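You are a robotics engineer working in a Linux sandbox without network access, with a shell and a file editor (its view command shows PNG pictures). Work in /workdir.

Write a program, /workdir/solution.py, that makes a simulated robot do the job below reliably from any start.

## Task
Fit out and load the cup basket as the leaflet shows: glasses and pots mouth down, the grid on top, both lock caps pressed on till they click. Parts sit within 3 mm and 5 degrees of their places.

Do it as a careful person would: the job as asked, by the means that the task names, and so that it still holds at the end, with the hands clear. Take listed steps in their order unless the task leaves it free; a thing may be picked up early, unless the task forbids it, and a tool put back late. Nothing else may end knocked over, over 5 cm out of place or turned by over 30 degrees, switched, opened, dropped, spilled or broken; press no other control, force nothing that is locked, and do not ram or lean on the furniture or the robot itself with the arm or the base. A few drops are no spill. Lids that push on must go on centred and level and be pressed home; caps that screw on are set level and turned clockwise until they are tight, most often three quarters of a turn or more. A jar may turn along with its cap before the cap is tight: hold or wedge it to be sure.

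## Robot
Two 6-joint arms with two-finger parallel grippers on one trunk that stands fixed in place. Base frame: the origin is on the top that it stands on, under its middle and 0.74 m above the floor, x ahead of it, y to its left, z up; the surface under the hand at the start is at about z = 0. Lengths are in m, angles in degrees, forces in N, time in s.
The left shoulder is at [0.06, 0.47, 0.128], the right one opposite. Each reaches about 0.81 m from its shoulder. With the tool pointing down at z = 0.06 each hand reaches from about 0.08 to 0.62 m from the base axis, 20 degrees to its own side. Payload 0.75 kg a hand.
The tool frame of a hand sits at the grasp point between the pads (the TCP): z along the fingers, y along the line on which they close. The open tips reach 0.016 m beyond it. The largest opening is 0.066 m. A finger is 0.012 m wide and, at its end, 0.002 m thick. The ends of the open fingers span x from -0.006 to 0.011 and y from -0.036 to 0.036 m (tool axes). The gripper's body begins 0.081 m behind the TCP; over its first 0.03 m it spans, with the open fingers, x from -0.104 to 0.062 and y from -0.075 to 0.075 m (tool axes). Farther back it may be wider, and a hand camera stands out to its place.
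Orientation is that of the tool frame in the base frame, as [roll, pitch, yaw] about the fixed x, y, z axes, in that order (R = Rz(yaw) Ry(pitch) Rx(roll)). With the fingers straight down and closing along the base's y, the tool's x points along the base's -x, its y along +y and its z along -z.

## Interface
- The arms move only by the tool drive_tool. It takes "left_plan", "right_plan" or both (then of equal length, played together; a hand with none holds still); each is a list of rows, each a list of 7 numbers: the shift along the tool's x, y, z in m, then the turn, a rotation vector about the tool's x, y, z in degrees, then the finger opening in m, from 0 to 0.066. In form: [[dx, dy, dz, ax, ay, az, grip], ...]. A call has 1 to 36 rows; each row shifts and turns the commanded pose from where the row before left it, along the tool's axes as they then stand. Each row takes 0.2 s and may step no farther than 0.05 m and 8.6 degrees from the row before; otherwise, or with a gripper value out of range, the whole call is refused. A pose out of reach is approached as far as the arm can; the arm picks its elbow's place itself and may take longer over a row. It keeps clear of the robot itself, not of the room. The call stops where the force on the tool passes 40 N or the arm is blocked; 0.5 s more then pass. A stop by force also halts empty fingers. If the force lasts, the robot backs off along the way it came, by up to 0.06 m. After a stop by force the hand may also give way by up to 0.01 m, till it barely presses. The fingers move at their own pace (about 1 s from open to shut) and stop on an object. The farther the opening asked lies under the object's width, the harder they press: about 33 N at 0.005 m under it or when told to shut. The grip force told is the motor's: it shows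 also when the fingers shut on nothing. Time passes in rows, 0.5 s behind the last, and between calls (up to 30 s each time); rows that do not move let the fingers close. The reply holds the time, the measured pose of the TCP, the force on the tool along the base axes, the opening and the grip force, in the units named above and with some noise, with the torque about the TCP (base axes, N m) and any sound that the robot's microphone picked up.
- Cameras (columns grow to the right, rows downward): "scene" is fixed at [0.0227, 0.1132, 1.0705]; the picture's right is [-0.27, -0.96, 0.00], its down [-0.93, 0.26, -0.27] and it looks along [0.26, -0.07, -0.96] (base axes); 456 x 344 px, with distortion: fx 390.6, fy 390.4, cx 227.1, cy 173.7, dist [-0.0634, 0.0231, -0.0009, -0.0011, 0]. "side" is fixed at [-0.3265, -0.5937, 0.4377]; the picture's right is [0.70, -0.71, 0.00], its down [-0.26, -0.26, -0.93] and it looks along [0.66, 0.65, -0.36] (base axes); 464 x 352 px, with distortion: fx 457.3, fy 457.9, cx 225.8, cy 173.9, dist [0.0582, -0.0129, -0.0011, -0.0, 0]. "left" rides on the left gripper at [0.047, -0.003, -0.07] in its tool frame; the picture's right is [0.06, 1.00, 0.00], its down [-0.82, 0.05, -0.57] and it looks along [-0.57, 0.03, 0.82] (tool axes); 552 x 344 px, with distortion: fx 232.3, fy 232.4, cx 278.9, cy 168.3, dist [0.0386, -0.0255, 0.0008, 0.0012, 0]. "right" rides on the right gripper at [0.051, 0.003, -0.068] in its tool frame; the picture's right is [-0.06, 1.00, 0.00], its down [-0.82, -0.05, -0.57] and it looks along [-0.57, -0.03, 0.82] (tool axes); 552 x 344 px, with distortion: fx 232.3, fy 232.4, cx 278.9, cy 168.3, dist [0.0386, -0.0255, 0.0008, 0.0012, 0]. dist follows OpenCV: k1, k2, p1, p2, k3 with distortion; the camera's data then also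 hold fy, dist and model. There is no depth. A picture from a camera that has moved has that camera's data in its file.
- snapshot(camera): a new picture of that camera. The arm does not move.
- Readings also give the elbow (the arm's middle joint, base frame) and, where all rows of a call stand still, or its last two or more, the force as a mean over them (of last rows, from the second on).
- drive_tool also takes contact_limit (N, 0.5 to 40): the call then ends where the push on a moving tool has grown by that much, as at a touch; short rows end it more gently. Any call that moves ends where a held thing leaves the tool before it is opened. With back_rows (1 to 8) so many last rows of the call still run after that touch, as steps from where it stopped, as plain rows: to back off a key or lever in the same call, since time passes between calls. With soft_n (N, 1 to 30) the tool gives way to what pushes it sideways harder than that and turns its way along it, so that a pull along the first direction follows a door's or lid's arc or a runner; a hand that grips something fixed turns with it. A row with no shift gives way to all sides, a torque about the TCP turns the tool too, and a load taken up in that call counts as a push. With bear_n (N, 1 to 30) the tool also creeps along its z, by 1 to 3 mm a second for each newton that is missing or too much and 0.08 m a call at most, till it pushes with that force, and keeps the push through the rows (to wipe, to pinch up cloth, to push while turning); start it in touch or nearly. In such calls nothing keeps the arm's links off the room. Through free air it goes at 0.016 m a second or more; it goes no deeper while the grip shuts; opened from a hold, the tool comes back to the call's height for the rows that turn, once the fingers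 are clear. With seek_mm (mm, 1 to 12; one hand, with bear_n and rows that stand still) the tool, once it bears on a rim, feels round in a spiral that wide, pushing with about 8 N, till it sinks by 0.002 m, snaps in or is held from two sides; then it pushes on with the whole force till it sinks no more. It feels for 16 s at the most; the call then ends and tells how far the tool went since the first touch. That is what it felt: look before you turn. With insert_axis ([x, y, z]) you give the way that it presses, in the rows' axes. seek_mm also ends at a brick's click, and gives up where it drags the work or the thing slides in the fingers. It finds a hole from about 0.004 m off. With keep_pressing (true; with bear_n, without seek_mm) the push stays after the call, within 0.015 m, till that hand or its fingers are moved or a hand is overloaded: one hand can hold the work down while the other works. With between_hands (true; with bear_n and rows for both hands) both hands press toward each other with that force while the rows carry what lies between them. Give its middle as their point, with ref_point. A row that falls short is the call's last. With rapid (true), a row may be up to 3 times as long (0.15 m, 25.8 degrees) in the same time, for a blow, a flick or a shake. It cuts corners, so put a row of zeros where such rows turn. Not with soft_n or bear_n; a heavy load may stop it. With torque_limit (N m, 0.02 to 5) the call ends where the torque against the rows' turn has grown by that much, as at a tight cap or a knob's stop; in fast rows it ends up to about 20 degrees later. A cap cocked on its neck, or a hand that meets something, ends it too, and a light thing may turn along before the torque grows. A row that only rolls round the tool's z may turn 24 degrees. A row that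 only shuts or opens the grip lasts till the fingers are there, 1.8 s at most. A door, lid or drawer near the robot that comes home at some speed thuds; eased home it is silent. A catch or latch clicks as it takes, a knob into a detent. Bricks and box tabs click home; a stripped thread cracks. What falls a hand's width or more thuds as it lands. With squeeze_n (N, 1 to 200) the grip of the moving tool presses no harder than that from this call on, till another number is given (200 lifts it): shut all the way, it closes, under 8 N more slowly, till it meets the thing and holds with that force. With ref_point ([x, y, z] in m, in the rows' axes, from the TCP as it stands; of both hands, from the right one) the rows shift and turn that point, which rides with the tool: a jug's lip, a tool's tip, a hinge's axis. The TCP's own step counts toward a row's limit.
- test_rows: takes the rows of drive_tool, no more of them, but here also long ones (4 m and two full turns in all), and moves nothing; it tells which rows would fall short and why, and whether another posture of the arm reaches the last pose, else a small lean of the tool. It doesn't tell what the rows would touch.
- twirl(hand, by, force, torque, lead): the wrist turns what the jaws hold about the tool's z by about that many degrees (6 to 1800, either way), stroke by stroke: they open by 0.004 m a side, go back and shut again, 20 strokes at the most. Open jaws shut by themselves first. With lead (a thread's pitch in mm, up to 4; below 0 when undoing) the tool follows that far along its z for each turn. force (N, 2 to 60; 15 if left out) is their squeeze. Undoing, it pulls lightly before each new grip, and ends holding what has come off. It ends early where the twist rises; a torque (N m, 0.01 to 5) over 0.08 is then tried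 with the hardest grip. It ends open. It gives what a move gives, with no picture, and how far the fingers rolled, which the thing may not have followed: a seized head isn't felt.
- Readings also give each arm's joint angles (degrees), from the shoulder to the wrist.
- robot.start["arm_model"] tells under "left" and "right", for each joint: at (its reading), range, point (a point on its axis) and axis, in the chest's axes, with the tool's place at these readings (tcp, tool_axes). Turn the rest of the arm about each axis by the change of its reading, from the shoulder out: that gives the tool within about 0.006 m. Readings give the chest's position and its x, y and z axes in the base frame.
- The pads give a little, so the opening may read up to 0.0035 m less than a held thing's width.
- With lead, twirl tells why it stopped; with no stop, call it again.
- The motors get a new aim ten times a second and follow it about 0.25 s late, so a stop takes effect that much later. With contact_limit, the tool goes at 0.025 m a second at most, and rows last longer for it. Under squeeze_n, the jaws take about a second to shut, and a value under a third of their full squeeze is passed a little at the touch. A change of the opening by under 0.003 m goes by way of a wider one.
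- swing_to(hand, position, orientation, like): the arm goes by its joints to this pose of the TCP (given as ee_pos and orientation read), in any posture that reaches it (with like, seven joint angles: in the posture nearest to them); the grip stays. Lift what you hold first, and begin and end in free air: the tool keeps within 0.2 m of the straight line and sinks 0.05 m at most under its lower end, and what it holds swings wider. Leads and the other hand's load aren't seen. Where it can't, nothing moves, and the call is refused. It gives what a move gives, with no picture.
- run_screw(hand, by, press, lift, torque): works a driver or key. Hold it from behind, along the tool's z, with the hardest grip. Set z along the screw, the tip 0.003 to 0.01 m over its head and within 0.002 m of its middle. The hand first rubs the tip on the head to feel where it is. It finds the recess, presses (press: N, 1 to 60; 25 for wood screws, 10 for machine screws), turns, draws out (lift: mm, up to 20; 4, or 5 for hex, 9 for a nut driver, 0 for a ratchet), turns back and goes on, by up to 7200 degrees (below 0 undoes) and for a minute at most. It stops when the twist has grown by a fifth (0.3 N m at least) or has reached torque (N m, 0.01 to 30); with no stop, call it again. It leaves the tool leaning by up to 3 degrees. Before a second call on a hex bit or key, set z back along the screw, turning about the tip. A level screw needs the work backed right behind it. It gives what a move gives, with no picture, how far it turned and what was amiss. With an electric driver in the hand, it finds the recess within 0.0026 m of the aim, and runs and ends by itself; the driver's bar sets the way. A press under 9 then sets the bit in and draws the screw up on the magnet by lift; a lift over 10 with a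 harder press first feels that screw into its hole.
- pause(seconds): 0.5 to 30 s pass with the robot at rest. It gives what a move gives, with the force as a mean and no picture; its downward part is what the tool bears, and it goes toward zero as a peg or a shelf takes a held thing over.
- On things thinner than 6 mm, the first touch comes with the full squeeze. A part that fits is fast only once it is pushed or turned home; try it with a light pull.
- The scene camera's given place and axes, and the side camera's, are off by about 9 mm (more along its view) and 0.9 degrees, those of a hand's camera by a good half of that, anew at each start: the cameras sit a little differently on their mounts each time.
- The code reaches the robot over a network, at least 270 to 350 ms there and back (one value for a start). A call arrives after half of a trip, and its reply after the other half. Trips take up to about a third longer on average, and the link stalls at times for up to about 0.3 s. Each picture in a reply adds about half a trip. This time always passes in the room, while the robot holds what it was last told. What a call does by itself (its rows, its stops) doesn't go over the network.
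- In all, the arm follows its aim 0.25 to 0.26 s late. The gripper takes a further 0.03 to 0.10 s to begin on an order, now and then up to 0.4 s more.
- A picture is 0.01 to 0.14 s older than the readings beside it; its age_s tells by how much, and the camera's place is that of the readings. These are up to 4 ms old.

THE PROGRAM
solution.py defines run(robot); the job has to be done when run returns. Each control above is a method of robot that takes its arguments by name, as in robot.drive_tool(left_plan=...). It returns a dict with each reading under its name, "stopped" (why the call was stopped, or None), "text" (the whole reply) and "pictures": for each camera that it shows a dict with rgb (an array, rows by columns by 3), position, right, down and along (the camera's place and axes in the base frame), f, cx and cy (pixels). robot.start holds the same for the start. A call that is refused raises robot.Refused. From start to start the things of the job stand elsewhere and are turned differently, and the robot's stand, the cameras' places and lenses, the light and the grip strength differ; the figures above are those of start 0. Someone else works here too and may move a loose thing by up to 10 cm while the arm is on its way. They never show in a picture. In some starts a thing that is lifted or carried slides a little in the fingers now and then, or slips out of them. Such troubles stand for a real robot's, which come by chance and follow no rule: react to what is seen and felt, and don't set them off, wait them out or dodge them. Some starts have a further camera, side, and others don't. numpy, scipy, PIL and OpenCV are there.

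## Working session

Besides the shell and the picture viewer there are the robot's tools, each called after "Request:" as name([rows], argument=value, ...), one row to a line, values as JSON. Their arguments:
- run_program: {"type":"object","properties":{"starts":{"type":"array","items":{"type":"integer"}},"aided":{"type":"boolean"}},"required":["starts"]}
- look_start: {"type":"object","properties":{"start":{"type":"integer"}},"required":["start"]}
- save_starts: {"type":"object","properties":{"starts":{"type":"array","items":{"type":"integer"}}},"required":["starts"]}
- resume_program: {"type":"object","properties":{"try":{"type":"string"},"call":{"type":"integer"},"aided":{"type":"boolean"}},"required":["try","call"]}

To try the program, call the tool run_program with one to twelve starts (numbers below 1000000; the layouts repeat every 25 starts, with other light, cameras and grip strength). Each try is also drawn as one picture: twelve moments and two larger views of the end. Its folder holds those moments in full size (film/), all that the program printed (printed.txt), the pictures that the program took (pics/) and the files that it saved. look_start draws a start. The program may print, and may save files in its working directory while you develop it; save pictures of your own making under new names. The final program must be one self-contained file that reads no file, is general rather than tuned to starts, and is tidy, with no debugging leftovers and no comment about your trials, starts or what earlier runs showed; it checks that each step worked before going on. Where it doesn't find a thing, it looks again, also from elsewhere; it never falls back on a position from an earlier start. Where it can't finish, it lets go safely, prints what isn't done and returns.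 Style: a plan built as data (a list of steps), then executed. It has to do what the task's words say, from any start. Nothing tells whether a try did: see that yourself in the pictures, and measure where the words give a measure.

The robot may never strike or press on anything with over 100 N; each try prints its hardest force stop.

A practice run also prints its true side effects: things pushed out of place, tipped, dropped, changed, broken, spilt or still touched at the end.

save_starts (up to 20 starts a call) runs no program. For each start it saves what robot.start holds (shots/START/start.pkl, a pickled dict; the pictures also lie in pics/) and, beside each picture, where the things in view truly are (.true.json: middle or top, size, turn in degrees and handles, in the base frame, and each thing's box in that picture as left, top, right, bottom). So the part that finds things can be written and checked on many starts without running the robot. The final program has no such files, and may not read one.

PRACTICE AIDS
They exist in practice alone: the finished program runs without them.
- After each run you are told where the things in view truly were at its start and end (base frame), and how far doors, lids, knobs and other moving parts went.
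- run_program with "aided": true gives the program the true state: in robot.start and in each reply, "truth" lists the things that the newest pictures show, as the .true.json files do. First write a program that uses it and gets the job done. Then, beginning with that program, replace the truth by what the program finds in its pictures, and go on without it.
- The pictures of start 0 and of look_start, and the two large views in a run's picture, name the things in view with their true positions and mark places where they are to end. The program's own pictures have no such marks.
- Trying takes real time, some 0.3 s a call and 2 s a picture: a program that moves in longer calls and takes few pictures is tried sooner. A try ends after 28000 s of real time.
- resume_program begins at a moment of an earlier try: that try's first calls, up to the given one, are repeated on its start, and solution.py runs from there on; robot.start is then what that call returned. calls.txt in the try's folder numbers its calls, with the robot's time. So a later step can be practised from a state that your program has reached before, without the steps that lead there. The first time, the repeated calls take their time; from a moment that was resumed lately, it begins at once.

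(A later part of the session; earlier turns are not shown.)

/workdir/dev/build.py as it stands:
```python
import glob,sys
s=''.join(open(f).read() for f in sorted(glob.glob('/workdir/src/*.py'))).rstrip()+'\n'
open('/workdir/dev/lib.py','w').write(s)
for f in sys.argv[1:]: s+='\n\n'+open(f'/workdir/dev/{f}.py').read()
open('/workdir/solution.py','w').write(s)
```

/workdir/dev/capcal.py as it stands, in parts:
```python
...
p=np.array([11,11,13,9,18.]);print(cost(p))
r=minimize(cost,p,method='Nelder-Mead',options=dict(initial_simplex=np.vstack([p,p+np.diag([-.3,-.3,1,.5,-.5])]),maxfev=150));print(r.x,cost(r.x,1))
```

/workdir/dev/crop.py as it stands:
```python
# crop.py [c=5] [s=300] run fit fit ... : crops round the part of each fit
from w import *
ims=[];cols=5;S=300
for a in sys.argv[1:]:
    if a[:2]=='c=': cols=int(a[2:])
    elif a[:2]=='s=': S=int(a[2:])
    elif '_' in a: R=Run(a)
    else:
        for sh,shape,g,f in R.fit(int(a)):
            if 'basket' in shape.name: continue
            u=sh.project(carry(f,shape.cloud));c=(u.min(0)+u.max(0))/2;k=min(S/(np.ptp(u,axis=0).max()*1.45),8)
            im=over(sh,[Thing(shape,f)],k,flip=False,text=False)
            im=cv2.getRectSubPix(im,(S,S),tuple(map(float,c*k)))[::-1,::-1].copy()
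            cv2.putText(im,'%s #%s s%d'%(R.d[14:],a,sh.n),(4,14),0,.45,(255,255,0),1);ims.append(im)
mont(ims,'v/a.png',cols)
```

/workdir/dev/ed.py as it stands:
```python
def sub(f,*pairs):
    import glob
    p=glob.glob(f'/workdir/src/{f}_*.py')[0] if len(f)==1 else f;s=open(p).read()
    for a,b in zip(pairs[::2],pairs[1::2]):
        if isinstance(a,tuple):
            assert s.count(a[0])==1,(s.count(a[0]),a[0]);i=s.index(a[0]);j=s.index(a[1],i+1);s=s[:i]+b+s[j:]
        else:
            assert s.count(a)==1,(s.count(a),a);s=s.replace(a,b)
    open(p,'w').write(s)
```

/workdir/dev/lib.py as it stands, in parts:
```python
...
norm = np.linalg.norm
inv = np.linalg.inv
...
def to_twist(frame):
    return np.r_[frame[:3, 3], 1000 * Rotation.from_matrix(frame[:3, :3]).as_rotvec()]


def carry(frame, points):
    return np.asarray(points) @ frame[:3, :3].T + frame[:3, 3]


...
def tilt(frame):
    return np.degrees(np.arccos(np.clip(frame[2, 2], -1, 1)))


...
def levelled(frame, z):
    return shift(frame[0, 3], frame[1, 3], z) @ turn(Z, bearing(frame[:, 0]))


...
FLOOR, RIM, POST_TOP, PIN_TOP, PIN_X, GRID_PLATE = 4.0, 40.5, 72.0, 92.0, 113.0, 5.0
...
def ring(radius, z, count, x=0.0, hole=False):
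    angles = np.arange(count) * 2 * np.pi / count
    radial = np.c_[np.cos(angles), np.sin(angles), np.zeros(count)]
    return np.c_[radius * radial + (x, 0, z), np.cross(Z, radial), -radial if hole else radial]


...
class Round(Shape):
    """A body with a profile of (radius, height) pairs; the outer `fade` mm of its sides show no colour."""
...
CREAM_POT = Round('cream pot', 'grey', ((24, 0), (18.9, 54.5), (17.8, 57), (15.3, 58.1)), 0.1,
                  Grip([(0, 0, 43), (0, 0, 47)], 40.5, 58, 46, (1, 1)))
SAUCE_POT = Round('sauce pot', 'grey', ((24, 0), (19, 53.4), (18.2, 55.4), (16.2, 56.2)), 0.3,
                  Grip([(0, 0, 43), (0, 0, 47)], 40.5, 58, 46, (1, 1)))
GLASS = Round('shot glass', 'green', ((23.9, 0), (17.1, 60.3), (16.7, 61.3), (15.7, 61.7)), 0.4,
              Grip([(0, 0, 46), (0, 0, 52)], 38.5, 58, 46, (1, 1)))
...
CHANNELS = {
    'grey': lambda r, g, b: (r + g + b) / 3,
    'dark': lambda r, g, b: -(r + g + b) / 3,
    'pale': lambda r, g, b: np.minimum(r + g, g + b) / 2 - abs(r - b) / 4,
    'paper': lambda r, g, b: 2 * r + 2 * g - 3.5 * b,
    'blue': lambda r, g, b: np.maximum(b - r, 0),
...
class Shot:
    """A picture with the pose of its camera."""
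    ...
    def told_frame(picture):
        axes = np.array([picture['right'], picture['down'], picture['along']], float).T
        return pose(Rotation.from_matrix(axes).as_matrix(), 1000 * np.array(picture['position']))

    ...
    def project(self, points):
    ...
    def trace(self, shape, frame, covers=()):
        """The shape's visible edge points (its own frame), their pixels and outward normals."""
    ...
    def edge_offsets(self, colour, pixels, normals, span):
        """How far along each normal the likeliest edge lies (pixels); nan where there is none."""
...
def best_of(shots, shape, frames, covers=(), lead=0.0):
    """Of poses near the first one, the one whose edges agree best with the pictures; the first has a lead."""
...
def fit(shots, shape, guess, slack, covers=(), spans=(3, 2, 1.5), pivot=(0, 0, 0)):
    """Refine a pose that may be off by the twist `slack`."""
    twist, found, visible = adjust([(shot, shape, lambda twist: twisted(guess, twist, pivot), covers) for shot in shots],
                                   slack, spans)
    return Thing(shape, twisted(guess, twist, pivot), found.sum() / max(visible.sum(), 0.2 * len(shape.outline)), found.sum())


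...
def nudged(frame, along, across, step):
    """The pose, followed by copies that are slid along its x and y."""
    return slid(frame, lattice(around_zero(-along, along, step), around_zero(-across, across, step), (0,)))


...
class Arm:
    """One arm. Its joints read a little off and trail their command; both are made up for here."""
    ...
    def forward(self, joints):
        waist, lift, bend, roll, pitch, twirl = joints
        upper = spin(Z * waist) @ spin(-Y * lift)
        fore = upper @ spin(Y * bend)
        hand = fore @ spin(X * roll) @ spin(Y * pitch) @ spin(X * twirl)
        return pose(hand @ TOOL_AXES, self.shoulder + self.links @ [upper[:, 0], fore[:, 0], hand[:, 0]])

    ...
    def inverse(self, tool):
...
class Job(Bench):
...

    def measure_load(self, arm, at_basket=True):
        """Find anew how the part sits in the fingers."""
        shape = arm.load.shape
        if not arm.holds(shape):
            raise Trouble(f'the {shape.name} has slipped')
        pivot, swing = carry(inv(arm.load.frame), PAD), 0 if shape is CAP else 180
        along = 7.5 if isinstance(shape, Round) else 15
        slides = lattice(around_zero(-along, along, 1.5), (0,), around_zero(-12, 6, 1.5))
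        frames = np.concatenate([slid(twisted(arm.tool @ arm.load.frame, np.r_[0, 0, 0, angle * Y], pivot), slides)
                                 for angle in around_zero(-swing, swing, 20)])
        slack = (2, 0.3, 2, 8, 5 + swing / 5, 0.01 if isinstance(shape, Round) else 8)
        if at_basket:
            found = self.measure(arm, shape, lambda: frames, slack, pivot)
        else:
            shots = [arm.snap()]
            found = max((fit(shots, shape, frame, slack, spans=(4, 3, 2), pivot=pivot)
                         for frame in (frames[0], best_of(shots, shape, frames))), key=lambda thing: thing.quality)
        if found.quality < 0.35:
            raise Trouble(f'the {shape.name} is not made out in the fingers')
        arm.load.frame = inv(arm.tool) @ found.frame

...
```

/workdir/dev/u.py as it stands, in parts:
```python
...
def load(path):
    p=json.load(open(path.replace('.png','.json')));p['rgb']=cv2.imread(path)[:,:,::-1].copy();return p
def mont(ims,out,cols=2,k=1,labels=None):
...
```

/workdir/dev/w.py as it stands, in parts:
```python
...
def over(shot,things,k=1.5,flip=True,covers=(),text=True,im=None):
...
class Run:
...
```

```bash
cd /workdir && grep -h "grasp sauce\|grasp cream" runs/024_start8/log.txt runs/024_start3/log.txt | cut -c1-150 | head -60; ./py dev/crop.py c=4 s=340 024_start17 429 609 615 627
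```

```text
 359     fit#344 grasp cream pot[80] 64/64 [ 0.3  0.2 -1.6  0.8  0.   0. ]
 362     fit#345 grasp cream pot[80] 64/64 cream pot[81] 52/52 [-0.2  0.1  0.7  0.3 -1.2  0.1]
 362     fit#346 grasp cream pot[81] 52/52 [ 0.2  0.   0.  -0.  -0.   0. ]
 417     fit#383 grasp cream pot[90] 68/68 [-0.5  0.  -1.  -0.3  0.4  0. ]
 420     fit#384 grasp cream pot[90] 65/68 cream pot[91] 55/58 [-0.5  0.3  0.8 -1.8 -1.  -0.1]
 420     fit#385 grasp cream pot[91] 57/58 [ 0.2  0.1 -0.1  0.  -0.  -0. ]
 475     fit#425 grasp cream pot[101] 73/76 [-0.5  0.4  0.  -0.4  0.5  0. ]
 478     fit#426 grasp cream pot[101] 71/76 cream pot[102] 75/76 [ 0.1 -0.3 -0.1  0.1 -0.6 -0.1]
 478     fit#427 grasp cream pot[102] 75/76 [ 0.  -0.1 -0.   0.  -0.  -0. ]
 534     fit#467 grasp cream pot[112] 64/67 [-1.1  0.5 -0.2  0.4  0.2  0. ]
 537     fit#468 grasp cream pot[112] 63/67 cream pot[113] 60/64 [ 0.2  0.  -0.2  0.5 -0.5  0. ]
 537     fit#469 grasp cream pot[113] 59/64 [ 0.1  0.  -0.   0.  -0.   0. ]
 576     fit#506 grasp cream pot[122] 76/76 [-1.6  0.2  1.9  0.   0.8 -0. ]
 579     fit#507 grasp cream pot[122] 75/76 cream pot[123] 63/66 [ 0.3  0.2 -0.4 -0.7 -0.  -0.1]
 579     fit#508 grasp cream pot[123] 66/66 [ 0.2  0.1 -0.2 -0.  -0.  -0. ]
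 625     fit#545 grasp sauce pot[132] 42/70 [-0.6  2.1 -1.   0.3 -0.1 -0. ]
 628     fit#546 grasp sauce pot[132] 35/70 sauce pot[133] 31/56 [-0.7  0.6  1.5 -2.7 -0.8  0. ]
 628     fit#547 grasp sauce pot[133] 34/56 [ 0.3  0.2 -0.1 -0.   0.   0. ]
 676     fit#584 grasp sauce pot[142] 57/74 [-0.2 -0.1 -0.3  0.   0.4 -0. ]
 679     fit#585 grasp sauce pot[142] 45/74 sauce pot[143] 43/66 [ 0.3  0.3  0.9  1.5 -1.5 -0.1]
 679     fit#586 grasp sauce pot[143] 47/66 [ 0.3  0.  -0.1 -0.  -0.  -0. ]
 726     fit#623 grasp sauce pot[152] 52/74 [-1.7  2.7  0.4  0.5  0.4 -0. ]
 729     fit#624 grasp sauce pot[152] 52/74 sauce pot[153] 0/74 [-0.1  0.   0.1  0.5  1.2 -0.3]
 729     fit#625 grasp sauce pot[153] 0/74 [0. 0. 0. 0. 0. 0.]
 755     fit#631 grasp sauce pot[156] 41/74 [ 0.7 -1.9 -5.5 -0.2  0.4 -0. ]
 758     fit#632 grasp sauce pot[156] 42/74 sauce pot[157] 4/74 [-0.  -0.1 -2.  -0.   0.5  0.1]
 758     fit#633 grasp sauce pot[157] 6/74 [ 0.2 -0.1  0.   0.   0.   0. ]
 784     fit#640 grasp sauce pot[160] 60/74 [ 0.9  1.1 -3.   0.9  1.1 -0.4]
 787     fit#641 grasp sauce pot[160] 44/74 sauce pot[161] 51/74 [ 0.1  0.6  4.  -4.3 -0.7 -0.1]
 787     fit#642 grasp sauce pot[161] 51/74 [ 0.   0.1  0.  -0.   0.   0. ]
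 346     fit#276 grasp cream pot[82] 76/76 [ 1.  -0.5 -1.4  1.9 -0.1 -0. ]
 348     fit#277 grasp cream pot[82] 76/76 cream pot[83] 68/68 [ 0.1 -0.   0.1  2.2  0.8  0.1]
 348     fit#278 grasp cream pot[83] 68/68 [ 0.  -0.   0.1  0.  -0.  -0. ]
 395     fit#315 grasp cream pot[92] 66/66 [-0.7  0.2 -0.6 -1.7  0.6  0. ]
 398     fit#316 grasp cream pot[92] 40/65 cream pot[93] 17/50 [-3.8  1.2  3.7 -1.1 -2.   0.1]
 398     fit#317 grasp cream pot[93] 25/50 [ 0.4  0.1  0.2 -0.   0.   0. ]
 443     fit#354 grasp cream pot[102] 76/76 [ 0.2  0.5 -0.3  3.5  0.7  0. ]
 446     fit#355 grasp cream pot[102] 72/76 cream pot[103] 76/76 [-0.2  0.4  1.   3.7  0.3 -0.1]
 446     fit#356 grasp cream pot[103] 76/76 [-0.  0.  0.  0.  0. -0.]
 482     fit#359 grasp cream pot[105] 38/76 [ 0.5 -0.8 -4.   0.2  0.1 -0. ]
 485     fit#360 grasp cream pot[105] 45/76 cream pot[106] 45/76 [3.6 1.2 0.3 2.4 0.8 1. ]
 485     fit#361 grasp cream pot[106] 44/76 [ 0.1 -0.1 -0.1  0.   0.   0. ]
 540     fit#398 grasp sauce pot[115] 58/74 [-0.  -0.5  0.4  1.1  0.3  0.1]
 543     fit#399 grasp sauce pot[115] 55/74 sauce pot[116] 58/74 [ 0.2  0.3 -0.1  2.5 -0.5 -0.2]
 543     fit#400 grasp sauce pot[116] 59/74 [ 0.1  0.1 -0.1  0.  -0.  -0. ]
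 671     fit#478 grasp sauce pot[137] 70/74 [ 0.4 -0.2  0.9  1.1  0.1  0. ]
 674     fit#479 grasp sauce pot[137] 69/74 sauce pot[138] 0/74 [ 0.   0.  -0.   0.9  0.1  0. ]
 674     fit#480 grasp sauce pot[138] 0/74 [0. 0. 0. 0. 0. 0.]
 711     fit#489 grasp sauce pot[143] 45/74 [ 1.   0.1 -2.1  1.2 -0.7  0.1]
 714     fit#490 grasp sauce pot[143] 40/74 sauce pot[144] 47/74 [-0.2 -0.3  1.1  1.  -0.7 -0.1]
 714     fit#491 grasp sauce pot[144] 48/74 [-0.  -0.2  0.1  0.   0.  -0. ]
 752     fit#528 grasp sauce pot[153] 48/68 [ 0.7  0.1 -1.6  2.  -0.1 -0. ]
 756     fit#529 grasp sauce pot[153] 44/68 sauce pot[154] 37/56 [-1.   0.5  1.3  0.3 -0.2  0.4]
 756     fit#530 grasp sauce pot[154] 36/56 [ 0.2  0.1  0.  -0.   0.   0. ]
```

View /workdir/v/a.png

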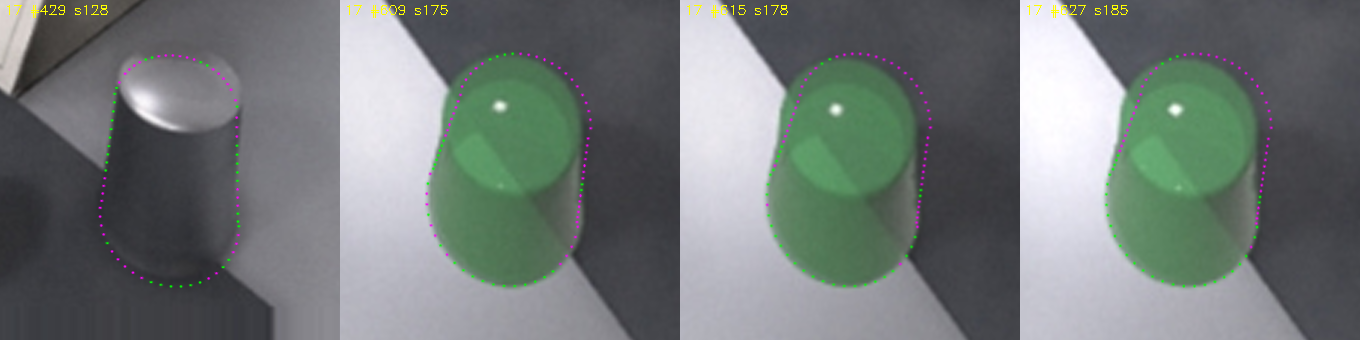

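```bash
cd /workdir && cat > dev/cupset.py <<'E'
from w import *
def cupset(names,base):
    D=[]
    for R in map(Run,names):
        for i,f in enumerate(R.F):
            if f['S'][-1][3]!=base: continue
            tag='%s#%d'%(R.d[5:],i)
            if f['who']=='grasp' and len(f['S'])==2 and f['S'][1][6]>12:
                L=R.fit(i);D.append(('pick',[x[0] for x in L],levelled(L[0][3],L[0][3][2,3]),(3,3,2,20,20,.01),tag))
            if f['who']=='grasp' and len(f['S'])==1 and f['slack'][0]>1 and f['S'][0][6]>12:
                L=R.fit(i);D.append(('look',[x[0] for x in L],L[0][2],(3,3,2,20,20,.01),tag))
            if f['who']=='check' and len(f['S'])==3 and R.F[i-1]['who']!='check':
                L=R.fit(i);B=L[0][3];loc=inv(B)@L[1][3];far=L[2][0];far.frame=L[1][3]@inv(L[2][3])@far.frame
                D.append(('check',[L[1][0],far],B@levelled(loc,4.6),(2,2,2,20,20,.01),tag))
            if f['who']=='measure_load' and len(f['S'])==3 and f['S'][2][7]>25 and R.F[i-1]['who']!='measure_load' and i%3==0:
                L=R.fit(i);far=L[2][0];far.frame=L[1][3]@inv(L[2][3])@far.frame
                D.append(('held',[L[1][0],far],L[1][3],(2,.5,2,8,40,.01),tag))
    return D
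def cost(D,sh,show=False):
    c=[];q={}
    for kind,S,fr,sl,tag in D:
        t=fit(S,sh,fr,sl,spans=(4,2))
        for s in S:
            P,u,n=s.trace(sh,t.frame)
            if len(P): o=np.nan_to_num(s.edge_offsets(sh.colour,u,n,2.5),nan=2.5);c.append(np.log1p((o/.6)**2))
        q.setdefault(kind,[]).append((round(t.quality,2),tag))
    if show:
        for k,v in q.items(): print('  ',k,len(v),round(np.mean([a for a,b in v]),3),sorted(v)[:4])
    return np.concatenate(c).mean()
E
cat > dev/t.py <<'E'
from cupset import *
import lib
names=['024_start%d'%s for s in (17,3,6,8,9,10,12,14,15,4,5)]
D=cupset(names,'shot glass')
print(cost(D,GLASS,1))
for lo in (-4,-8,-16):
    lib.CHANNELS['green']=lambda r,g,b:2*np.maximum(g-np.maximum(r,b),lo)
    for d in D:
        for s in d[1]: s.channels={}
    print(lo,cost(D,GLASS,1))
lib.CHANNELS['green']=lambda r,g,b:np.maximum(2*g-r-b-abs(r-b)/2,-10)
for d in D:
    for s in d[1]: s.channels={}
print('alt',cost(D,GLASS,1))
E
time ./py dev/t.py
```

```text
   look 37 0.814 [(np.float64(0.65), '024_start6#808'), (np.float64(0.68), '024_start14#629'), (np.float64(0.68), '024_start15#557'), (np.float64(0.69), '024_start10#736')]
   pick 32 0.749 [(np.float64(0.51), '024_start15#519'), (np.float64(0.61), '024_start6#809'), (np.float64(0.62), '024_start8#728'), (np.float64(0.65), '024_start14#543')]
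   check 31 0.744 [(np.float64(0.61), '024_start10#773'), (np.float64(0.61), '024_start5#697'), (np.float64(0.62), '024_start9#638'), (np.float64(0.66), '024_start9#590')]
   held 24 0.85 [(np.float64(0.63), '024_start15#567'), (np.float64(0.8), '024_start12#612'), (np.float64(0.8), '024_start14#618'), (np.float64(0.8), '024_start14#657')]
0.6028213053181335
   look 37 0.803 [(np.float64(0.6), '024_start6#808'), (np.float64(0.63), '024_start10#736'), (np.float64(0.65), '024_start15#557'), (np.float64(0.67), '024_start17#570')]
   pick 32 0.743 [(np.float64(0.53), '024_start15#519'), (np.float64(0.6), '024_start6#809'), (np.float64(0.62), '024_start8#776'), (np.float64(0.64), '024_start10#641')]
   check 31 0.749 [(np.float64(0.57), '024_start10#773'), (np.float64(0.65), '024_start5#697'), (np.float64(0.65), '024_start9#590'), (np.float64(0.67), '024_start15#603')]
   held 24 0.859 [(np.float64(0.66), '024_start15#567'), (np.float64(0.79), '024_start12#612'), (np.float64(0.79), '024_start15#576'), (np.float64(0.8), '024_start14#657')]
-4 0.6050426281099932
   look 37 0.806 [(np.float64(0.6), '024_start6#808'), (np.float64(0.63), '024_start10#736'), (np.float64(0.65), '024_start15#557'), (np.float64(0.67), '024_start17#570')]
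   pick 32 0.74 [(np.float64(0.53), '024_start15#519'), (np.float64(0.6), '024_start6#809'), (np.float64(0.62), '024_start10#641'), (np.float64(0.62), '024_start8#728')]
   check 31 0.754 [(np.float64(0.58), '024_start10#773'), (np.float64(0.64), '024_start9#590'), (np.float64(0.68), '024_start4#643'), (np.float64(0.68), '024_start5#697')]
   held 24 0.855 [(np.float64(0.71), '024_start15#567'), (np.float64(0.77), '024_start15#576'), (np.float64(0.79), '024_start14#657'), (np.float64(0.81), '024_start15#546')]
-8 0.6028027815054198
   look 37 0.806 [(np.float64(0.6), '024_start6#808'), (np.float64(0.63), '024_start10#736'), (np.float64(0.65), '024_start15#557'), (np.float64(0.67), '024_start17#570')]
   pick 32 0.739 [(np.float64(0.53), '024_start15#519'), (np.float64(0.6), '024_start6#809'), (np.float64(0.62), '024_start10#641'), (np.float64(0.62), '024_start8#728')]
   check 31 0.762 [(np.float64(0.61), '024_start10#773'), (np.float64(0.65), '024_start9#590'), (np.float64(0.68), '024_start4#643'), (np.float64(0.72), '024_start10#734')]
   held 24 0.85 [(np.float64(0.75), '024_start15#567'), (np.float64(0.76), '024_start15#576'), (np.float64(0.78), '024_start14#657'), (np.float64(0.8), '024_start14#552')]
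-16 0.6041252565668187
   look 37 0.818 [(np.float64(0.6), '024_start6#808'), (np.float64(0.65), '024_start14#629'), (np.float64(0.71), '024_start10#736'), (np.float64(0.71), '024_start15#605')]
   pick 32 0.754 [(np.float64(0.52), '024_start15#519'), (np.float64(0.64), '024_start6#809'), (np.float64(0.64), '024_start8#728'), (np.float64(0.65), '024_start8#776')]
   check 31 0.764 [(np.float64(0.63), '024_start10#773'), (np.float64(0.69), '024_start9#638'), (np.float64(0.7), '024_start15#603'), (np.float64(0.7), '024_start9#590')]
   held 24 0.86 [(np.float64(0.77), '024_start15#567'), (np.float64(0.8), '024_start14#657'), (np.float64(0.81), '024_start15#546'), (np.float64(0.81), '024_start15#576')]
alt 0.5827453729992098
real	0m10.792s
user	0m9.423s
sys	0m0.872s
```

```bash
cd /workdir && cat >> dev/cupset.py <<'E'
def crops(D,sh,S=260,cols=6):
    ims=[]
    for kind,SS,fr,sl,tag in D:
        t=fit(SS,sh,fr,sl,spans=(4,2))
        for s in SS:
            u=s.project(carry(t.frame,sh.cloud));c=(u.min(0)+u.max(0))/2;k=min(S/(np.ptp(u,axis=0).max()*1.3),8)
            im=over(s,[t],k,flip=False,text=False);im=cv2.getRectSubPix(im,(S,S),tuple(map(float,c*k)))[::-1,::-1].copy()
            cv2.putText(im,'%s %s %.2f'%(tag[9:],kind,t.quality),(4,14),0,.45,(255,255,0),1);ims.append(im)
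    mont(ims,'v/a.png',cols)
names=['024_start%d'%s for s in (17,3,6,8,9,10,12,14,15,4,5)]
E
cat > dev/t.py <<'E'
from cupset import *
D=cupset(names,'sauce pot')
print(cost(D,SAUCE_POT,1))
P=[d for d in D if d[0]=='pick'][::5][:6]+[d for d in D if d[0]=='check'][::9][:3]
crops(P,SAUCE_POT)
E
time ./py dev/t.py
```

```text
   look 38 0.77 [(np.float64(0.49), '024_start17#429'), (np.float64(0.51), '024_start17#435'), (np.float64(0.51), '024_start8#545'), (np.float64(0.65), '024_start8#631')]
   pick 34 0.669 [(np.float64(0.45), '024_start6#683'), (np.float64(0.49), '024_start10#524'), (np.float64(0.49), '024_start5#526'), (np.float64(0.54), '024_start17#493')]
   check 34 0.87 [(np.float64(0.78), '024_start15#516'), (np.float64(0.78), '024_start17#568'), (np.float64(0.79), '024_start6#629'), (np.float64(0.81), '024_start6#680')]
   held 31 0.845 [(np.float64(0.74), '024_start8#564'), (np.float64(0.77), '024_start12#486'), (np.float64(0.79), '024_start15#411'), (np.float64(0.8), '024_start14#474')]
0.6549508431377846
real	0m4.201s
user	0m3.647s
sys	0m0.529s
```

View /workdir/v/a.png

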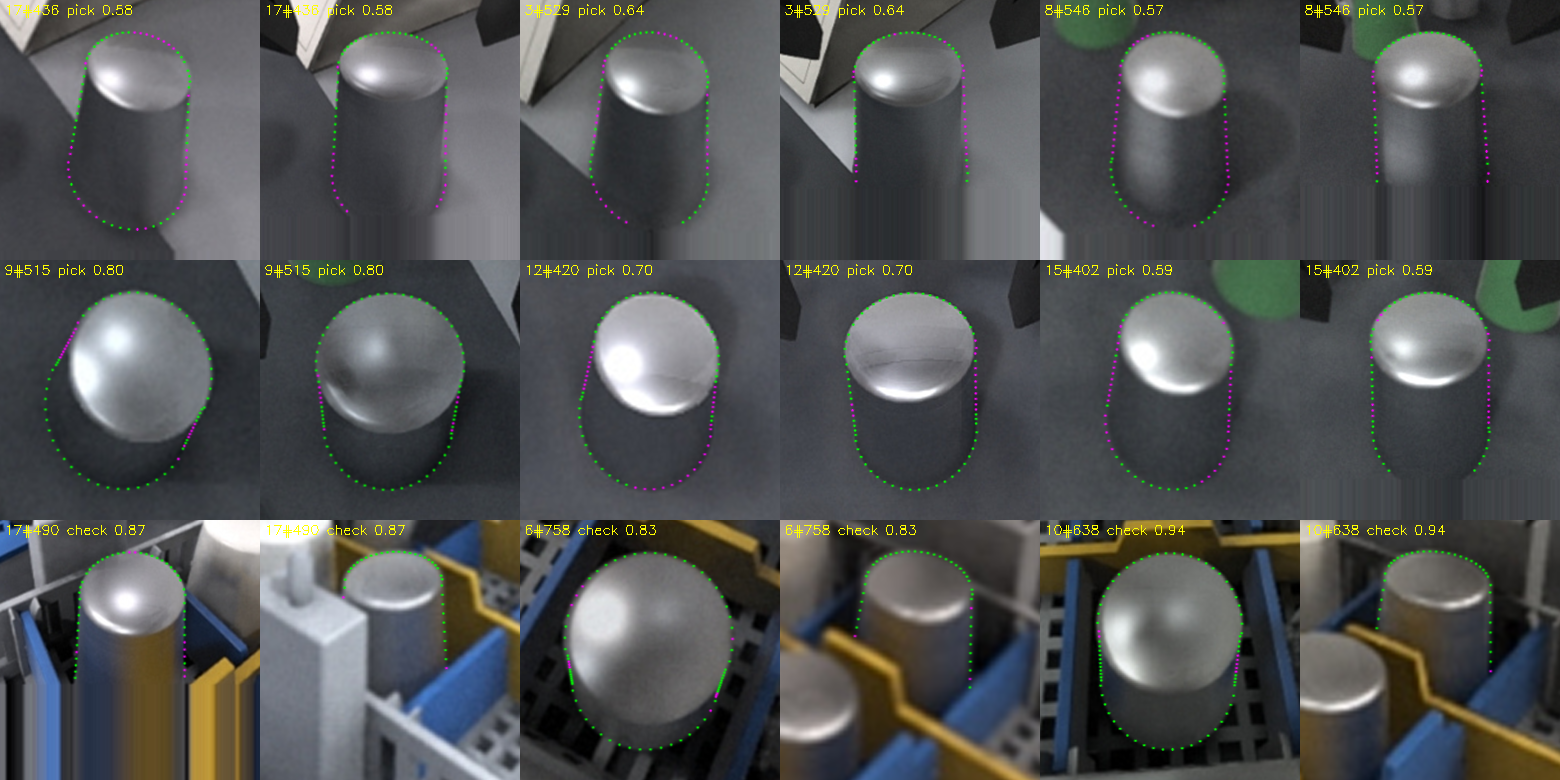

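```bash
cd /workdir && cat > dev/t2.py <<'E'
from ed import sub
sub('b',"FLOOR, RIM, POST_TOP, PIN_TOP, PIN_X, GRID_PLATE = 4.0, 40.5, 72.0, 92.0, 113.0, 5.0","FLOOR, RIM, POST_TOP, PIN_TOP, PIN_X, GRID_PLATE = 4.0, 40.5, 72.0, 92.0, 113.0, 5.0",
'''    """A body with a profile of (radius, height) pairs; the outer `fade` mm of its sides show no colour."""''',
'''    """A body with a profile of (radius, height) pairs.

    The outer `fade` mm of its sides show no colour. At the ring `crease`, its top stands out from its side.
    """''',
"profile, fade, grip):\n        self.profile, self.fade = profile, fade","profile, fade, grip, crease=None):\n        self.profile, self.fade, self.crease = profile, fade, crease",
"        top = ring(*self.profile[-1], 48)\n","""        if self.crease:
            rows = ring(*self.crease, 48)
            found.append(rows[((eye - rows[:, :3]) * rows[:, 6:]).sum(1) > 0])
        top = ring(*self.profile[-1], 48)
""")
sub('c',"'green': lambda r, g, b: 2 * np.maximum(g - np.maximum(r, b), 0),","'green': lambda r, g, b: np.maximum(2 * g - r - b - abs(r - b) / 2, -10),")
E
./py dev/t2.py; python3 dev/build.py
cat > dev/t.py <<'E'
from cupset import *
from scipy.optimize import minimize
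base=SHAPES[sys.argv[1].replace('_',' ')]
D=cupset(names,base.name)
# crease offsets with the silhouette-only fit
for kind,S,fr,sl,tag in []: pass
F=[(S,fit(S,base,fr,sl,spans=(4,2)).frame) for kind,S,fr,sl,tag in D]
class Cr(Round):
    def edges(s,eye):
        rows=ring(*s.crease,48);return rows[((eye-rows[:,:3])*rows[:,6:]).sum(1)>0]
def cc(p,show=0):
    sh=Cr('x',base.colour,base.profile,0,None,tuple(p));c=[]
    for S,f in F:
        for s in S:
            P,u,n=s.trace(sh,f)
            if len(P): c.append(np.nan_to_num(s.edge_offsets(sh.colour,u,n,2.5),nan=2.5))
    c=np.concatenate(c)
    if show: print('share',(abs(c)<.8).mean())
    return np.log1p((c/.6)**2).mean()
p=np.array(base.profile[2]);r=minimize(cc,p,method='Nelder-Mead',options=dict(initial_simplex=np.vstack([p,p+np.diag([.7,-.7])]),maxfev=40));print(base.name,r.x,cc(r.x,1))
E
(./py dev/t.py sauce_pot; ./py dev/t.py cream_pot) & ./py dev/t.py shot_glass; wait
```

```text
share 0.5941991115756468
shot glass [17.22 60.12] 1.016818660315107
share 0.6146146146146146
sauce pot [18.78 54.71] 0.9700394445947953
share 0.713593353334872
cream pot [18.72 56.52] 0.7767362725821606
```

```bash
cd /workdir && cat > dev/cupcal.py <<'E'
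from cupset import *
from scipy.optimize import minimize
base=SHAPES[sys.argv[1].replace('_',' ')]
D=cupset(names,base.name)
cr={'shot glass':(17.2,60.1),'sauce pot':(18.8,54.7),'cream pot':(18.7,56.5)}[base.name]
P0=np.array(base.profile,float)
def make(p):
    P=P0.copy();P[0,0]+=p[0];P[1:,0]+=p[1];P[1:,1]+=p[2]
    return Round('x',base.colour,tuple(map(tuple,P)),base.fade+p[3],None,(cr[0]+p[4],cr[1]+p[2]+p[5]))
print(base.name,cost(D,base,1),cost(D,make(np.zeros(6)),1))
r=minimize(lambda p:cost(D,make(p)),np.zeros(6),method='Nelder-Mead',options=dict(initial_simplex=np.vstack([np.zeros(6),np.diag([.4,.3,.6,.3,.3,-.5])]),maxfev=110))
s=make(r.x);print(base.name,np.array(s.profile).ravel(),s.fade,np.array(s.crease),cost(D,s,1))
E
(./py dev/cupcal.py sauce_pot > v/s.txt ) & (./py dev/cupcal.py shot_glass > v/g.txt;  ./py dev/cupcal.py cream_pot > v/c.txt); wait; cat v/s.txt v/g.txt v/c.txt | sed 's/np.float64//g; s/024_start//g'
```

```text
   look 38 0.77 [((0.49), '17#429'), ((0.51), '17#435'), ((0.51), '8#545'), ((0.65), '8#631')]
   pick 34 0.669 [((0.45), '6#683'), ((0.49), '10#524'), ((0.49), '5#526'), ((0.54), '17#493')]
   check 34 0.87 [((0.78), '15#516'), ((0.78), '17#568'), ((0.79), '6#629'), ((0.81), '6#680')]
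   held 31 0.845 [((0.74), '8#564'), ((0.77), '12#486'), ((0.79), '15#411'), ((0.8), '14#474')]
   look 38 0.789 [((0.46), '17#429'), ((0.53), '17#435'), ((0.55), '8#545'), ((0.6), '8#631')]
   pick 34 0.657 [((0.46), '10#524'), ((0.5), '5#526'), ((0.5), '8#546'), ((0.51), '12#381')]
   check 34 0.838 [((0.62), '6#629'), ((0.75), '9#473'), ((0.78), '15#516'), ((0.79), '17#490')]
   held 31 0.815 [((0.73), '15#489'), ((0.74), '5#489'), ((0.76), '12#486'), ((0.76), '14#417')]
sauce pot 0.6549508431377846 0.6765383075434726
   look 38 0.794 [((0.46), '17#429'), ((0.54), '17#435'), ((0.56), '8#545'), ((0.6), '8#631')]
   pick 34 0.654 [((0.49), '5#526'), ((0.5), '10#524'), ((0.5), '6#683'), ((0.51), '8#546')]
   check 34 0.83 [((0.71), '6#629'), ((0.74), '9#473'), ((0.76), '8#582'), ((0.78), '14#444')]
   held 31 0.826 [((0.71), '12#486'), ((0.74), '12#495'), ((0.75), '15#489'), ((0.77), '5#489')]
sauce pot [23.98  0.   18.96 53.19 18.16 55.19 16.16 55.99] 0.3900237741593339 [18.92 54.26] 0.6682172615935458
   look 37 0.818 [((0.6), '6#808'), ((0.65), '14#629'), ((0.71), '10#736'), ((0.71), '15#605')]
   pick 32 0.754 [((0.52), '15#519'), ((0.64), '6#809'), ((0.64), '8#728'), ((0.65), '8#776')]
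   check 31 0.764 [((0.63), '10#773'), ((0.69), '9#638'), ((0.7), '15#603'), ((0.7), '9#590')]
   held 24 0.86 [((0.77), '15#567'), ((0.8), '14#657'), ((0.81), '15#546'), ((0.81), '15#576')]
   look 37 0.826 [((0.67), '6#808'), ((0.7), '5#603'), ((0.7), '6#760'), ((0.73), '14#629')]
   pick 32 0.734 [((0.49), '15#519'), ((0.55), '8#776'), ((0.56), '8#728'), ((0.63), '10#641')]
   check 31 0.728 [((0.64), '10#773'), ((0.67), '15#555'), ((0.67), '5#745'), ((0.68), '10#734')]
   held 24 0.792 [((0.71), '15#546'), ((0.72), '12#612'), ((0.74), '14#552'), ((0.74), '14#561')]
shot glass 0.5827453729992098 0.6454265607536536
   look 37 0.834 [((0.68), '10#640'), ((0.7), '6#760'), ((0.72), '10#736'), ((0.73), '5#603')]
   pick 32 0.752 [((0.47), '15#519'), ((0.58), '8#728'), ((0.62), '8#776'), ((0.64), '14#543')]
   check 31 0.746 [((0.66), '10#773'), ((0.67), '10#695'), ((0.68), '8#773'), ((0.69), '5#745')]
   held 24 0.796 [((0.7), '15#567'), ((0.71), '14#561'), ((0.73), '15#528'), ((0.75), '12#516')]
shot glass [24.15  0.   17.16 60.05 16.76 61.05 15.76 61.45] 0.34335842172007225 [17.25 59.75] 0.6220857999444506
   look 39 0.954 [((0.5), '3#359'), ((0.76), '12#341'), ((0.76), '6#346'), ((0.78), '4#288')]
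   pick 38 0.844 [((0.5), '3#316'), ((0.55), '17#391'), ((0.59), '3#360'), ((0.59), '5#400')]
   check 37 0.953 [((0.62), '10#401'), ((0.89), '8#543'), ((0.92), '3#313'), ((0.92), '4#382')]
   held 31 0.93 [((0.84), '8#477'), ((0.85), '8#435'), ((0.88), '15#342'), ((0.88), '8#402')]
   look 39 0.953 [((0.79), '3#359'), ((0.79), '4#288'), ((0.79), '6#346'), ((0.8), '12#341')]
   pick 38 0.811 [((0.49), '3#316'), ((0.58), '17#391'), ((0.61), '5#400'), ((0.62), '12#264')]
   check 37 0.939 [((0.63), '10#401'), ((0.89), '4#382'), ((0.89), '8#543'), ((0.9), '3#352')]
   held 31 0.913 [((0.83), '8#516'), ((0.84), '8#402'), ((0.84), '8#435'), ((0.84), '8#477')]
cream pot 0.3195903097146344 0.3647447322032603
   look 39 0.954 [((0.77), '3#359'), ((0.8), '12#341'), ((0.8), '4#288'), ((0.8), '6#346')]
   pick 38 0.816 [((0.5), '3#316'), ((0.58), '17#391'), ((0.61), '12#264'), ((0.61), '5#400')]
   check 37 0.94 [((0.69), '10#401'), ((0.88), '8#543'), ((0.89), '3#352'), ((0.9), '4#382')]
   held 31 0.916 [((0.83), '8#477'), ((0.83), '8#525'), ((0.84), '8#435'), ((0.84), '8#516')]
cream pot [23.94  0.   18.86 54.64 17.76 57.14 15.26 58.24] 0.1211524036616835 [18.65 56.46] 0.35935663014315955
```

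```bash
cd /workdir && cat > dev/t.py <<'E'
from w import *
for s in (3,17,5):
    R=Run('024_start%d'%s);st=pickle.load(open(f'shots/{s}/start.pkl','rb'))
    class Rb: start=st
    A={n:Arm(Rb,n,[]) for n in('left','right')}
    print({k:v for k,v in R.SH[92].items() if k in('position','right','age_s')})
    for n in A:
        M=[(i,inv(A[n].forward(m['joints']))@Shot.told_frame(m)) for i,m in enumerate(R.SH) if m.get('arm')==n]
        T=np.array([to_twist(inv(M[0][1])@m) for i,m in M]);T-=np.median(T,0)
        print(s,n,T.std(0));o=np.argsort(-norm(T*[1,1,1,.15,.15,.15],axis=1))[:6]
        for k in o: print('  ',M[k][0],T[k])
E
./py dev/t.py; ./py dev/crop.py c=4 s=340 024_start3 316 360 024_start17 391 024_start5 400
```

```text
{'position': array([ 0.12, -0.38,  0.19]), 'right': array([-0.41,  0.9 ,  0.12]), 'age_s': 0.028}
3 left [0.23 0.33 0.29 1.11 0.99 0.88]
   10 [ 0.17 -1.32  1.16 -3.33 -2.91  1.16]
   131 [ 0.97 -0.   -0.76  1.97 -6.01  2.69]
   16 [ 0.38  0.93 -0.79  0.22 -1.25  1.14]
   50 [-0.05 -1.04  0.6  -0.14  1.85  0.48]
   111 [ 0.32 -0.92 -0.43 -2.11 -0.71 -1.2 ]
   11 [-0.24  0.62 -0.51  3.8  -0.94  2.87]
3 right [0.24 0.36 0.38 1.21 0.87 1.09]
   6 [-0.27 -1.52 -0.58 -0.35  0.75  0.74]
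   22 [ 0.66 -1.25  0.26 -4.73  0.1  -0.7 ]
   21 [-0.02  0.86 -0.72 -5.   -0.03 -4.22]
   119 [-0.53 -1.    0.01  2.34 -2.72 -1.4 ]
   153 [ 0.24  0.12  0.95 -4.16  1.85  2.63]
   20 [ 0.09  0.16 -1.06 -1.18  2.21 -0.62]
{'position': array([0.32, 0.07, 0.16]), 'right': array([-0.08,  1.  ,  0.02]), 'age_s': 0.023}
17 left [0.19 0.28 0.27 0.97 0.91 0.93]
   47 [-0.05 -0.86  0.91 -1.37  0.2   1.25]
   90 [ 0.15 -0.81  0.71  1.31  0.04  1.28]
   41 [ 0.31 -0.88 -0.48  1.29 -0.6   0.54]
   88 [-0.07 -0.64  0.07 -0.01  4.93  2.16]
   11 [-0.31 -0.17 -0.81  2.06 -1.87 -0.97]
   42 [ 0.14 -0.97 -0.08  0.53 -0.61 -0.22]
17 right [0.22 0.43 0.4  0.92 1.07 0.88]
   112 [ 0.64  3.15 -2.77  0.16 -5.33  4.84]
   120 [ 0.11 -0.92  0.62  0.79 -0.2  -0.68]
   128 [-0.26  0.39  0.87 -0.72  2.22 -0.32]
   26 [ 0.23  0.8  -0.51  0.53 -0.9  -0.01]
   118 [ 0.25  0.85  0.39 -1.15 -0.71  0.21]
   18 [ 0.55 -0.31 -0.25 -3.82 -0.2  -1.57]
{'position': array([0.12, 0.16, 0.23]), 'right': array([ 0.52,  0.85, -0.04]), 'age_s': 0.126}
5 left [0.26 0.24 0.26 0.82 0.81 0.84]
   203 [-0.81  0.63 -0.64 -0.51 -1.92 -3.19]
   37 [-0.36 -1.02  0.49 -0.76  1.28  1.15]
   66 [ 0.12 -0.63  0.85  0.73  0.98 -0.61]
   11 [-0.64  0.24 -0.33  3.32 -1.3  -0.36]
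   40 [-0.72 -0.19  0.14 -1.76 -1.23 -1.92]
   204 [-0.62 -0.19 -0.4  -0.7  -0.59 -1.6 ]
5 right [0.27 0.39 0.3  1.27 1.04 1.03]
   103 [-1.18 -0.56  0.42  3.2   2.58  3.07]
   20 [ 0.16  0.58 -0.73  5.97  4.83 -1.13]
   171 [-0.2   0.14 -1.01  1.28  4.36 -5.02]
   107 [-0.7   0.87 -0.69 -2.76  0.87 -0.34]
   31 [-0.13 -1.28 -0.24  2.53 -0.58  0.24]
   87 [-0.08 -1.25  0.35  1.26  0.47 -0.12]
```

View /workdir/v/a.png

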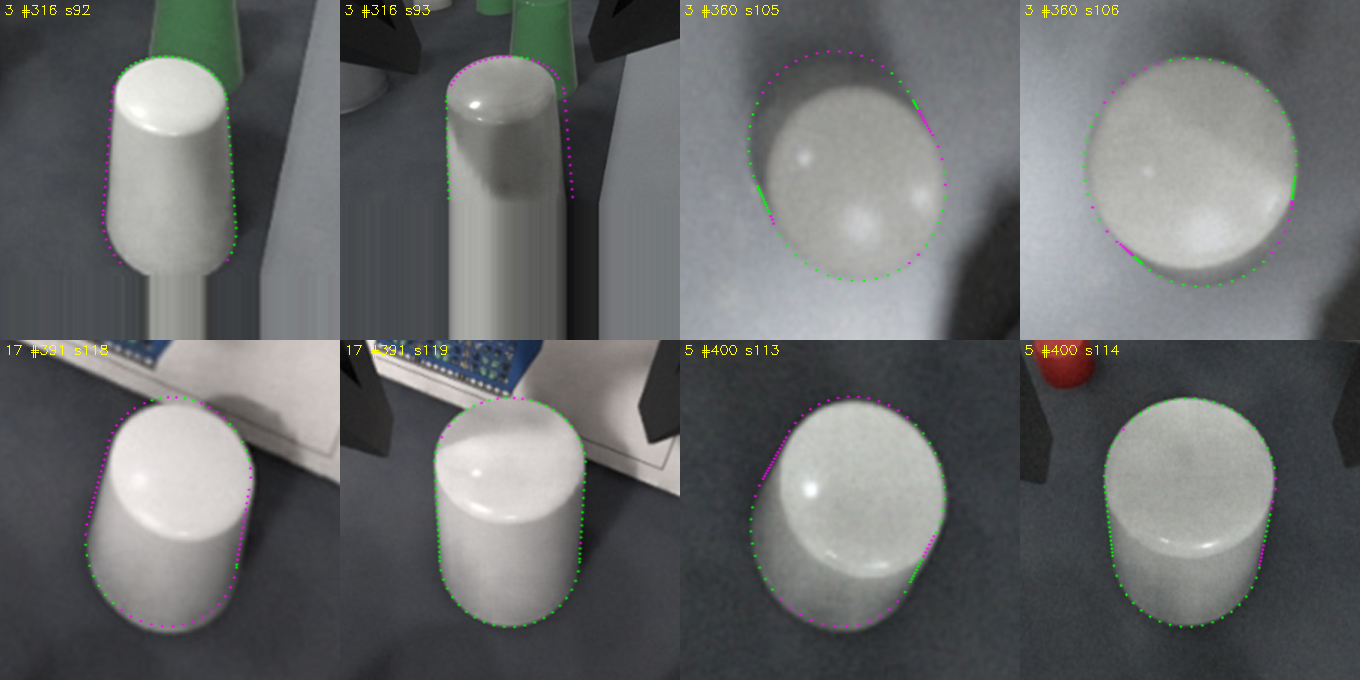

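```bash
cd /workdir && cat > dev/t.py <<'E'
from w import *
import re
res=[]
for s in (3,17,5,6,8,9,10,12,14,15,4):
    R=Run('024_start%d'%s);st=pickle.load(open(f'shots/{s}/start.pkl','rb'))
    class Rb: start=st
    A={n:Arm(Rb,n,[]) for n in('left','right')}
    TM={n:inv(A[n].reading)@Shot.told_frame(st['pictures'][n]) for n in A}
    if s==3: print(R.SH[92]['position'].tolist(),R.SH[92]['right'].tolist(),st['left_ee_pos'],st['left_orientation'],to_twist(TM['left']))
    for n in A:
        M=[inv(A[n].forward(m['joints']))@Shot.told_frame(m) for i,m in enumerate(R.SH) if m.get('arm')==n]
        T=np.array([to_twist(inv(TM[n])@m) for m in M]);print(s,n,np.median(T,0),T[0])
    for i,f in enumerate(R.F):
        if f['who']=='grasp' and len(f['S'])>=2 and f['S'][-1][6]>12:
            L=R.fit(i);S=[x[0] for x in L];shape=L[0][1]
            q0=fit(S,shape,L[0][3],(3,3,2,5,5,20),spans=(4,3,2)).quality
            for sh in S:
                m=R.SH[sh.n];a=A[m['arm']];off=a.inverse(sh.frame@inv(m['mount']))-m['joints']
                sh.frame=a.forward(a.inverse(Shot.told_frame(m)@inv(TM[a.name]))+off)@m['mount']
            res.append((shape.name,q0,fit(S,shape,L[0][3],(3,3,2,5,5,20),spans=(4,3,2)).quality))
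for n in set(r[0] for r in res): print(n,np.mean([r[1:] for r in res if r[0]==n],0),np.min([r[1:] for r in res if r[0]==n],0))
E
./py dev/t.py
```

```text
[0.1167, -0.3813, 0.1866] [-0.412, 0.9034, 0.1192] [0.2702, 0.1019, 0.2807] [179.1, -0.4, 179.8] [  47.48   -2.86  -70.52 -490.47 -461.42 1460.16]
3 left [-0.19  0.23  0.25  0.09 -0.26  0.37] [-0.1  -0.   -0.   -0.04 -0.3   0.28]
3 right [-0.21  0.32  0.64 -1.52 -1.55 -0.94] [-0.11 -0.08 -0.05  0.08 -0.19  0.27]
17 left [ 0.06  0.17  0.05 -2.04  0.32  0.77] [-0.11  0.08  0.05 -0.   -0.17  0.39]
17 right [-0.06  0.27  0.12 -0.05 -0.07  0.6 ] [-0.1   0.    0.    0.11 -0.31  0.23]
5 left [ 0.24 -0.07  0.13  1.15 -1.3   0.19] [ 0.    0.   -0.   -0.07 -0.07 -0.12]
5 right [ 0.14  0.02  0.26 -1.53 -0.32  0.13] [ 0.01  0.08  0.06 -0.1  -0.03  0.04]
6 left [ 0.19 -0.16 -0.23 -0.93 -0.64 -0.12] [-0.1  -0.   -0.    0.02 -0.21  0.37]
6 right [-0.13 -0.16 -0.09 -0.81  0.22 -0.05] [-0.01 -0.03 -0.14  0.23  0.05  0.5 ]
8 left [ 0.01 -0.05  0.22  0.59 -0.46 -0.86] [-0. -0. -0. -0. -0. -0.]
8 right [ 0.31  0.12 -0.02 -0.82  1.18  0.39] [-0.    0.    0.    0.    0.06  0.07]
9 left [-0.03  0.39  0.17  1.1   0.53  1.29] [-0.   -0.    0.   -0.   -0.03  0.04]
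9 right [-0.15 -0.    0.21 -1.13 -0.73 -1.34] [-0.1   0.    0.    0.04 -0.09 -0.08]
10 left [ 0.27 -0.02  0.11 -0.1  -0.51 -0.41] [-0.1  -0.   -0.   -0.   -0.26  0.31]
10 right [ 0.51 -0.04 -0.16 -0.68 -0.05  0.12] [-0.11 -0.08 -0.05 -0.   -0.26  0.32]
12 left [-0.    0.58  0.38  0.35  1.27  0.74] [ 0. -0. -0. -0. -0.  0.]
12 right [ 0.16  0.63  0.46  0.38 -0.37 -1.55] [ 0.1   0.05 -0.09  0.36  1.28  0.61]
14 left [-0.    0.28  0.11  0.5  -1.58 -0.06] [-0.   -0.   -0.    0.    0.04  0.03]
14 right [-0.14  0.66  0.09 -0.77 -0.48  0.38] [-0.  0. -0.  0. -0. -0.]
15 left [-0.2   0.16 -0.12  0.61  1.42  1.63] [-0.  0. -0.  0.  0. -0.]
15 right [-0.26  0.04  0.24  0.87  1.29 -1.22] [ 0.   -0.06  0.08 -0.   -0.    0.  ]
4 left [ 0.12 -0.09 -0.1  -0.44  1.83  1.22] [-0.21  0.07  0.05 -0.04 -0.29  0.4 ]
4 right [ 0.25  0.21 -0.    1.58  0.55 -0.59] [-0.11 -0.02 -0.13  0.05 -0.18  0.39]
long divider [0.83 0.84] [0.71 0.66]
cross divider [0.82 0.82] [0.66 0.65]
sauce pot [0.66 0.73] [0.46 0.57]
basket [0.85 0.88] [0.74 0.82]
shot glass [0.75 0.77] [0.53 0.66]
cream pot [0.84 0.9 ] [0.5  0.51]
grid [0.95 0.96] [0.84 0.82]
lock cap [0.81 0.86] [0.58 0.64]
```

```bash
cd /workdir && cat > dev/t.py <<'E'
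from w import *
V={'sauce pot':[SAUCE_POT,Round('x','grey',((24,0),(19,53.2),(18.2,55.2),(16.2,56)),.35,None,(18.9,54.3))],
'cream pot':[CREAM_POT,Round('x','grey',CREAM_POT.profile,.1,None,(18.65,56.4))],
'shot glass':[GLASS,Round('x','green',((24.1,0),(17.15,60.1),(16.75,61.1),(15.75,61.5)),.35,None,(17.25,59.8))]}
res={}
for s in (3,17,5,6,8,9,10,12,14,15,4):
    R=Run('024_start%d'%s);st=pickle.load(open(f'shots/{s}/start.pkl','rb'))
    class Rb: start=st
    A={n:Arm(Rb,n,[]) for n in('left','right')}
    TM={n:inv(A[n].reading)@Shot.told_frame(st['pictures'][n]) for n in A}
    for i,f in enumerate(R.F):
        if f['who']=='grasp' and len(f['S'])==2 and f['S'][-1][6]>12 and f['S'][0][3] in V:
            L=R.fit(i);S=[x[0] for x in L];shape=L[0][1]
            for sh in S:
                m=R.SH[sh.n];a=A[m['arm']];off=a.inverse(sh.frame@inv(m['mount']))-m['joints']
                sh.frame=a.forward(a.inverse(Shot.told_frame(m)@inv(TM[a.name]))+off)@m['mount']
            g=R.F[i-1]['S'][0][4]
            for k,v in enumerate(V[shape.name]):
              for tl in (3,15):
                sl=(3,3,2,tl,tl,.01)
                a=fit(S[:1],v,best_of(S[:1],v,nudged(g,12,12,1.2)),sl)
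                b=fit(S,v,best_of(S,v,nudged(a.frame,4,4,1)),sl,spans=(5,3,2))
                c=fit(S[1:],v,b.frame,np.divide(sl,10),spans=(3,2))
                p=lambda t:carry(t.frame,[0,0,45])
                res.setdefault((shape.name,k,tl),[]).append((norm((p(a)-p(c))[:2]),abs(p(a)-p(c))[2],a.quality,b.quality,c.quality,tilt(c.frame)))
for k,v in sorted(res.items()): v=np.array(v);print(k,v.mean(0),v.max(0)[[0,1,5]],v.min(0)[2:5])
E
./py dev/t.py
```

```text
('cream pot', 0, 3) [0.86 0.92 0.92 0.88 0.91 0.25] [4.78 4.07 1.15] [0.53 0.45 0.5 ]
('cream pot', 0, 15) [1.05 1.22 0.95 0.91 0.95 0.76] [4.63 4.28 4.5 ] [0.53 0.41 0.45]
('cream pot', 1, 3) [0.67 0.7  0.92 0.86 0.88 0.35] [3.13 2.9  1.59] [0.55 0.5  0.46]
('cream pot', 1, 15) [0.74 0.93 0.95 0.88 0.9  0.76] [3.28 3.61 4.44] [0.74 0.39 0.54]
('sauce pot', 0, 3) [0.73 1.05 0.75 0.71 0.73 0.21] [3.91 4.28 0.98] [0.53 0.32 0.19]
('sauce pot', 0, 15) [0.85 1.3  0.77 0.72 0.74 0.71] [4.01 3.9  3.16] [0.51 0.36 0.2 ]
('sauce pot', 1, 3) [0.7  1.19 0.77 0.71 0.74 0.31] [1.4  3.83 0.99] [0.5  0.53 0.44]
('sauce pot', 1, 15) [0.87 1.55 0.81 0.73 0.75 0.78] [2.07 3.79 4.29] [0.69 0.6  0.55]
('shot glass', 0, 3) [0.79 0.78 0.77 0.75 0.8  0.33] [1.75 1.82 1.65] [0.55 0.59 0.67]
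('shot glass', 0, 15) [0.82 0.97 0.79 0.77 0.81 0.74] [2.21 2.12 2.59] [0.62 0.67 0.69]
('shot glass', 1, 3) [0.56 0.66 0.79 0.78 0.81 0.38] [1.86 1.6  1.97] [0.55 0.62 0.61]
('shot glass', 1, 15) [0.47 0.53 0.83 0.79 0.82 0.58] [1.62 1.86 2.82] [0.7  0.63 0.68]
```

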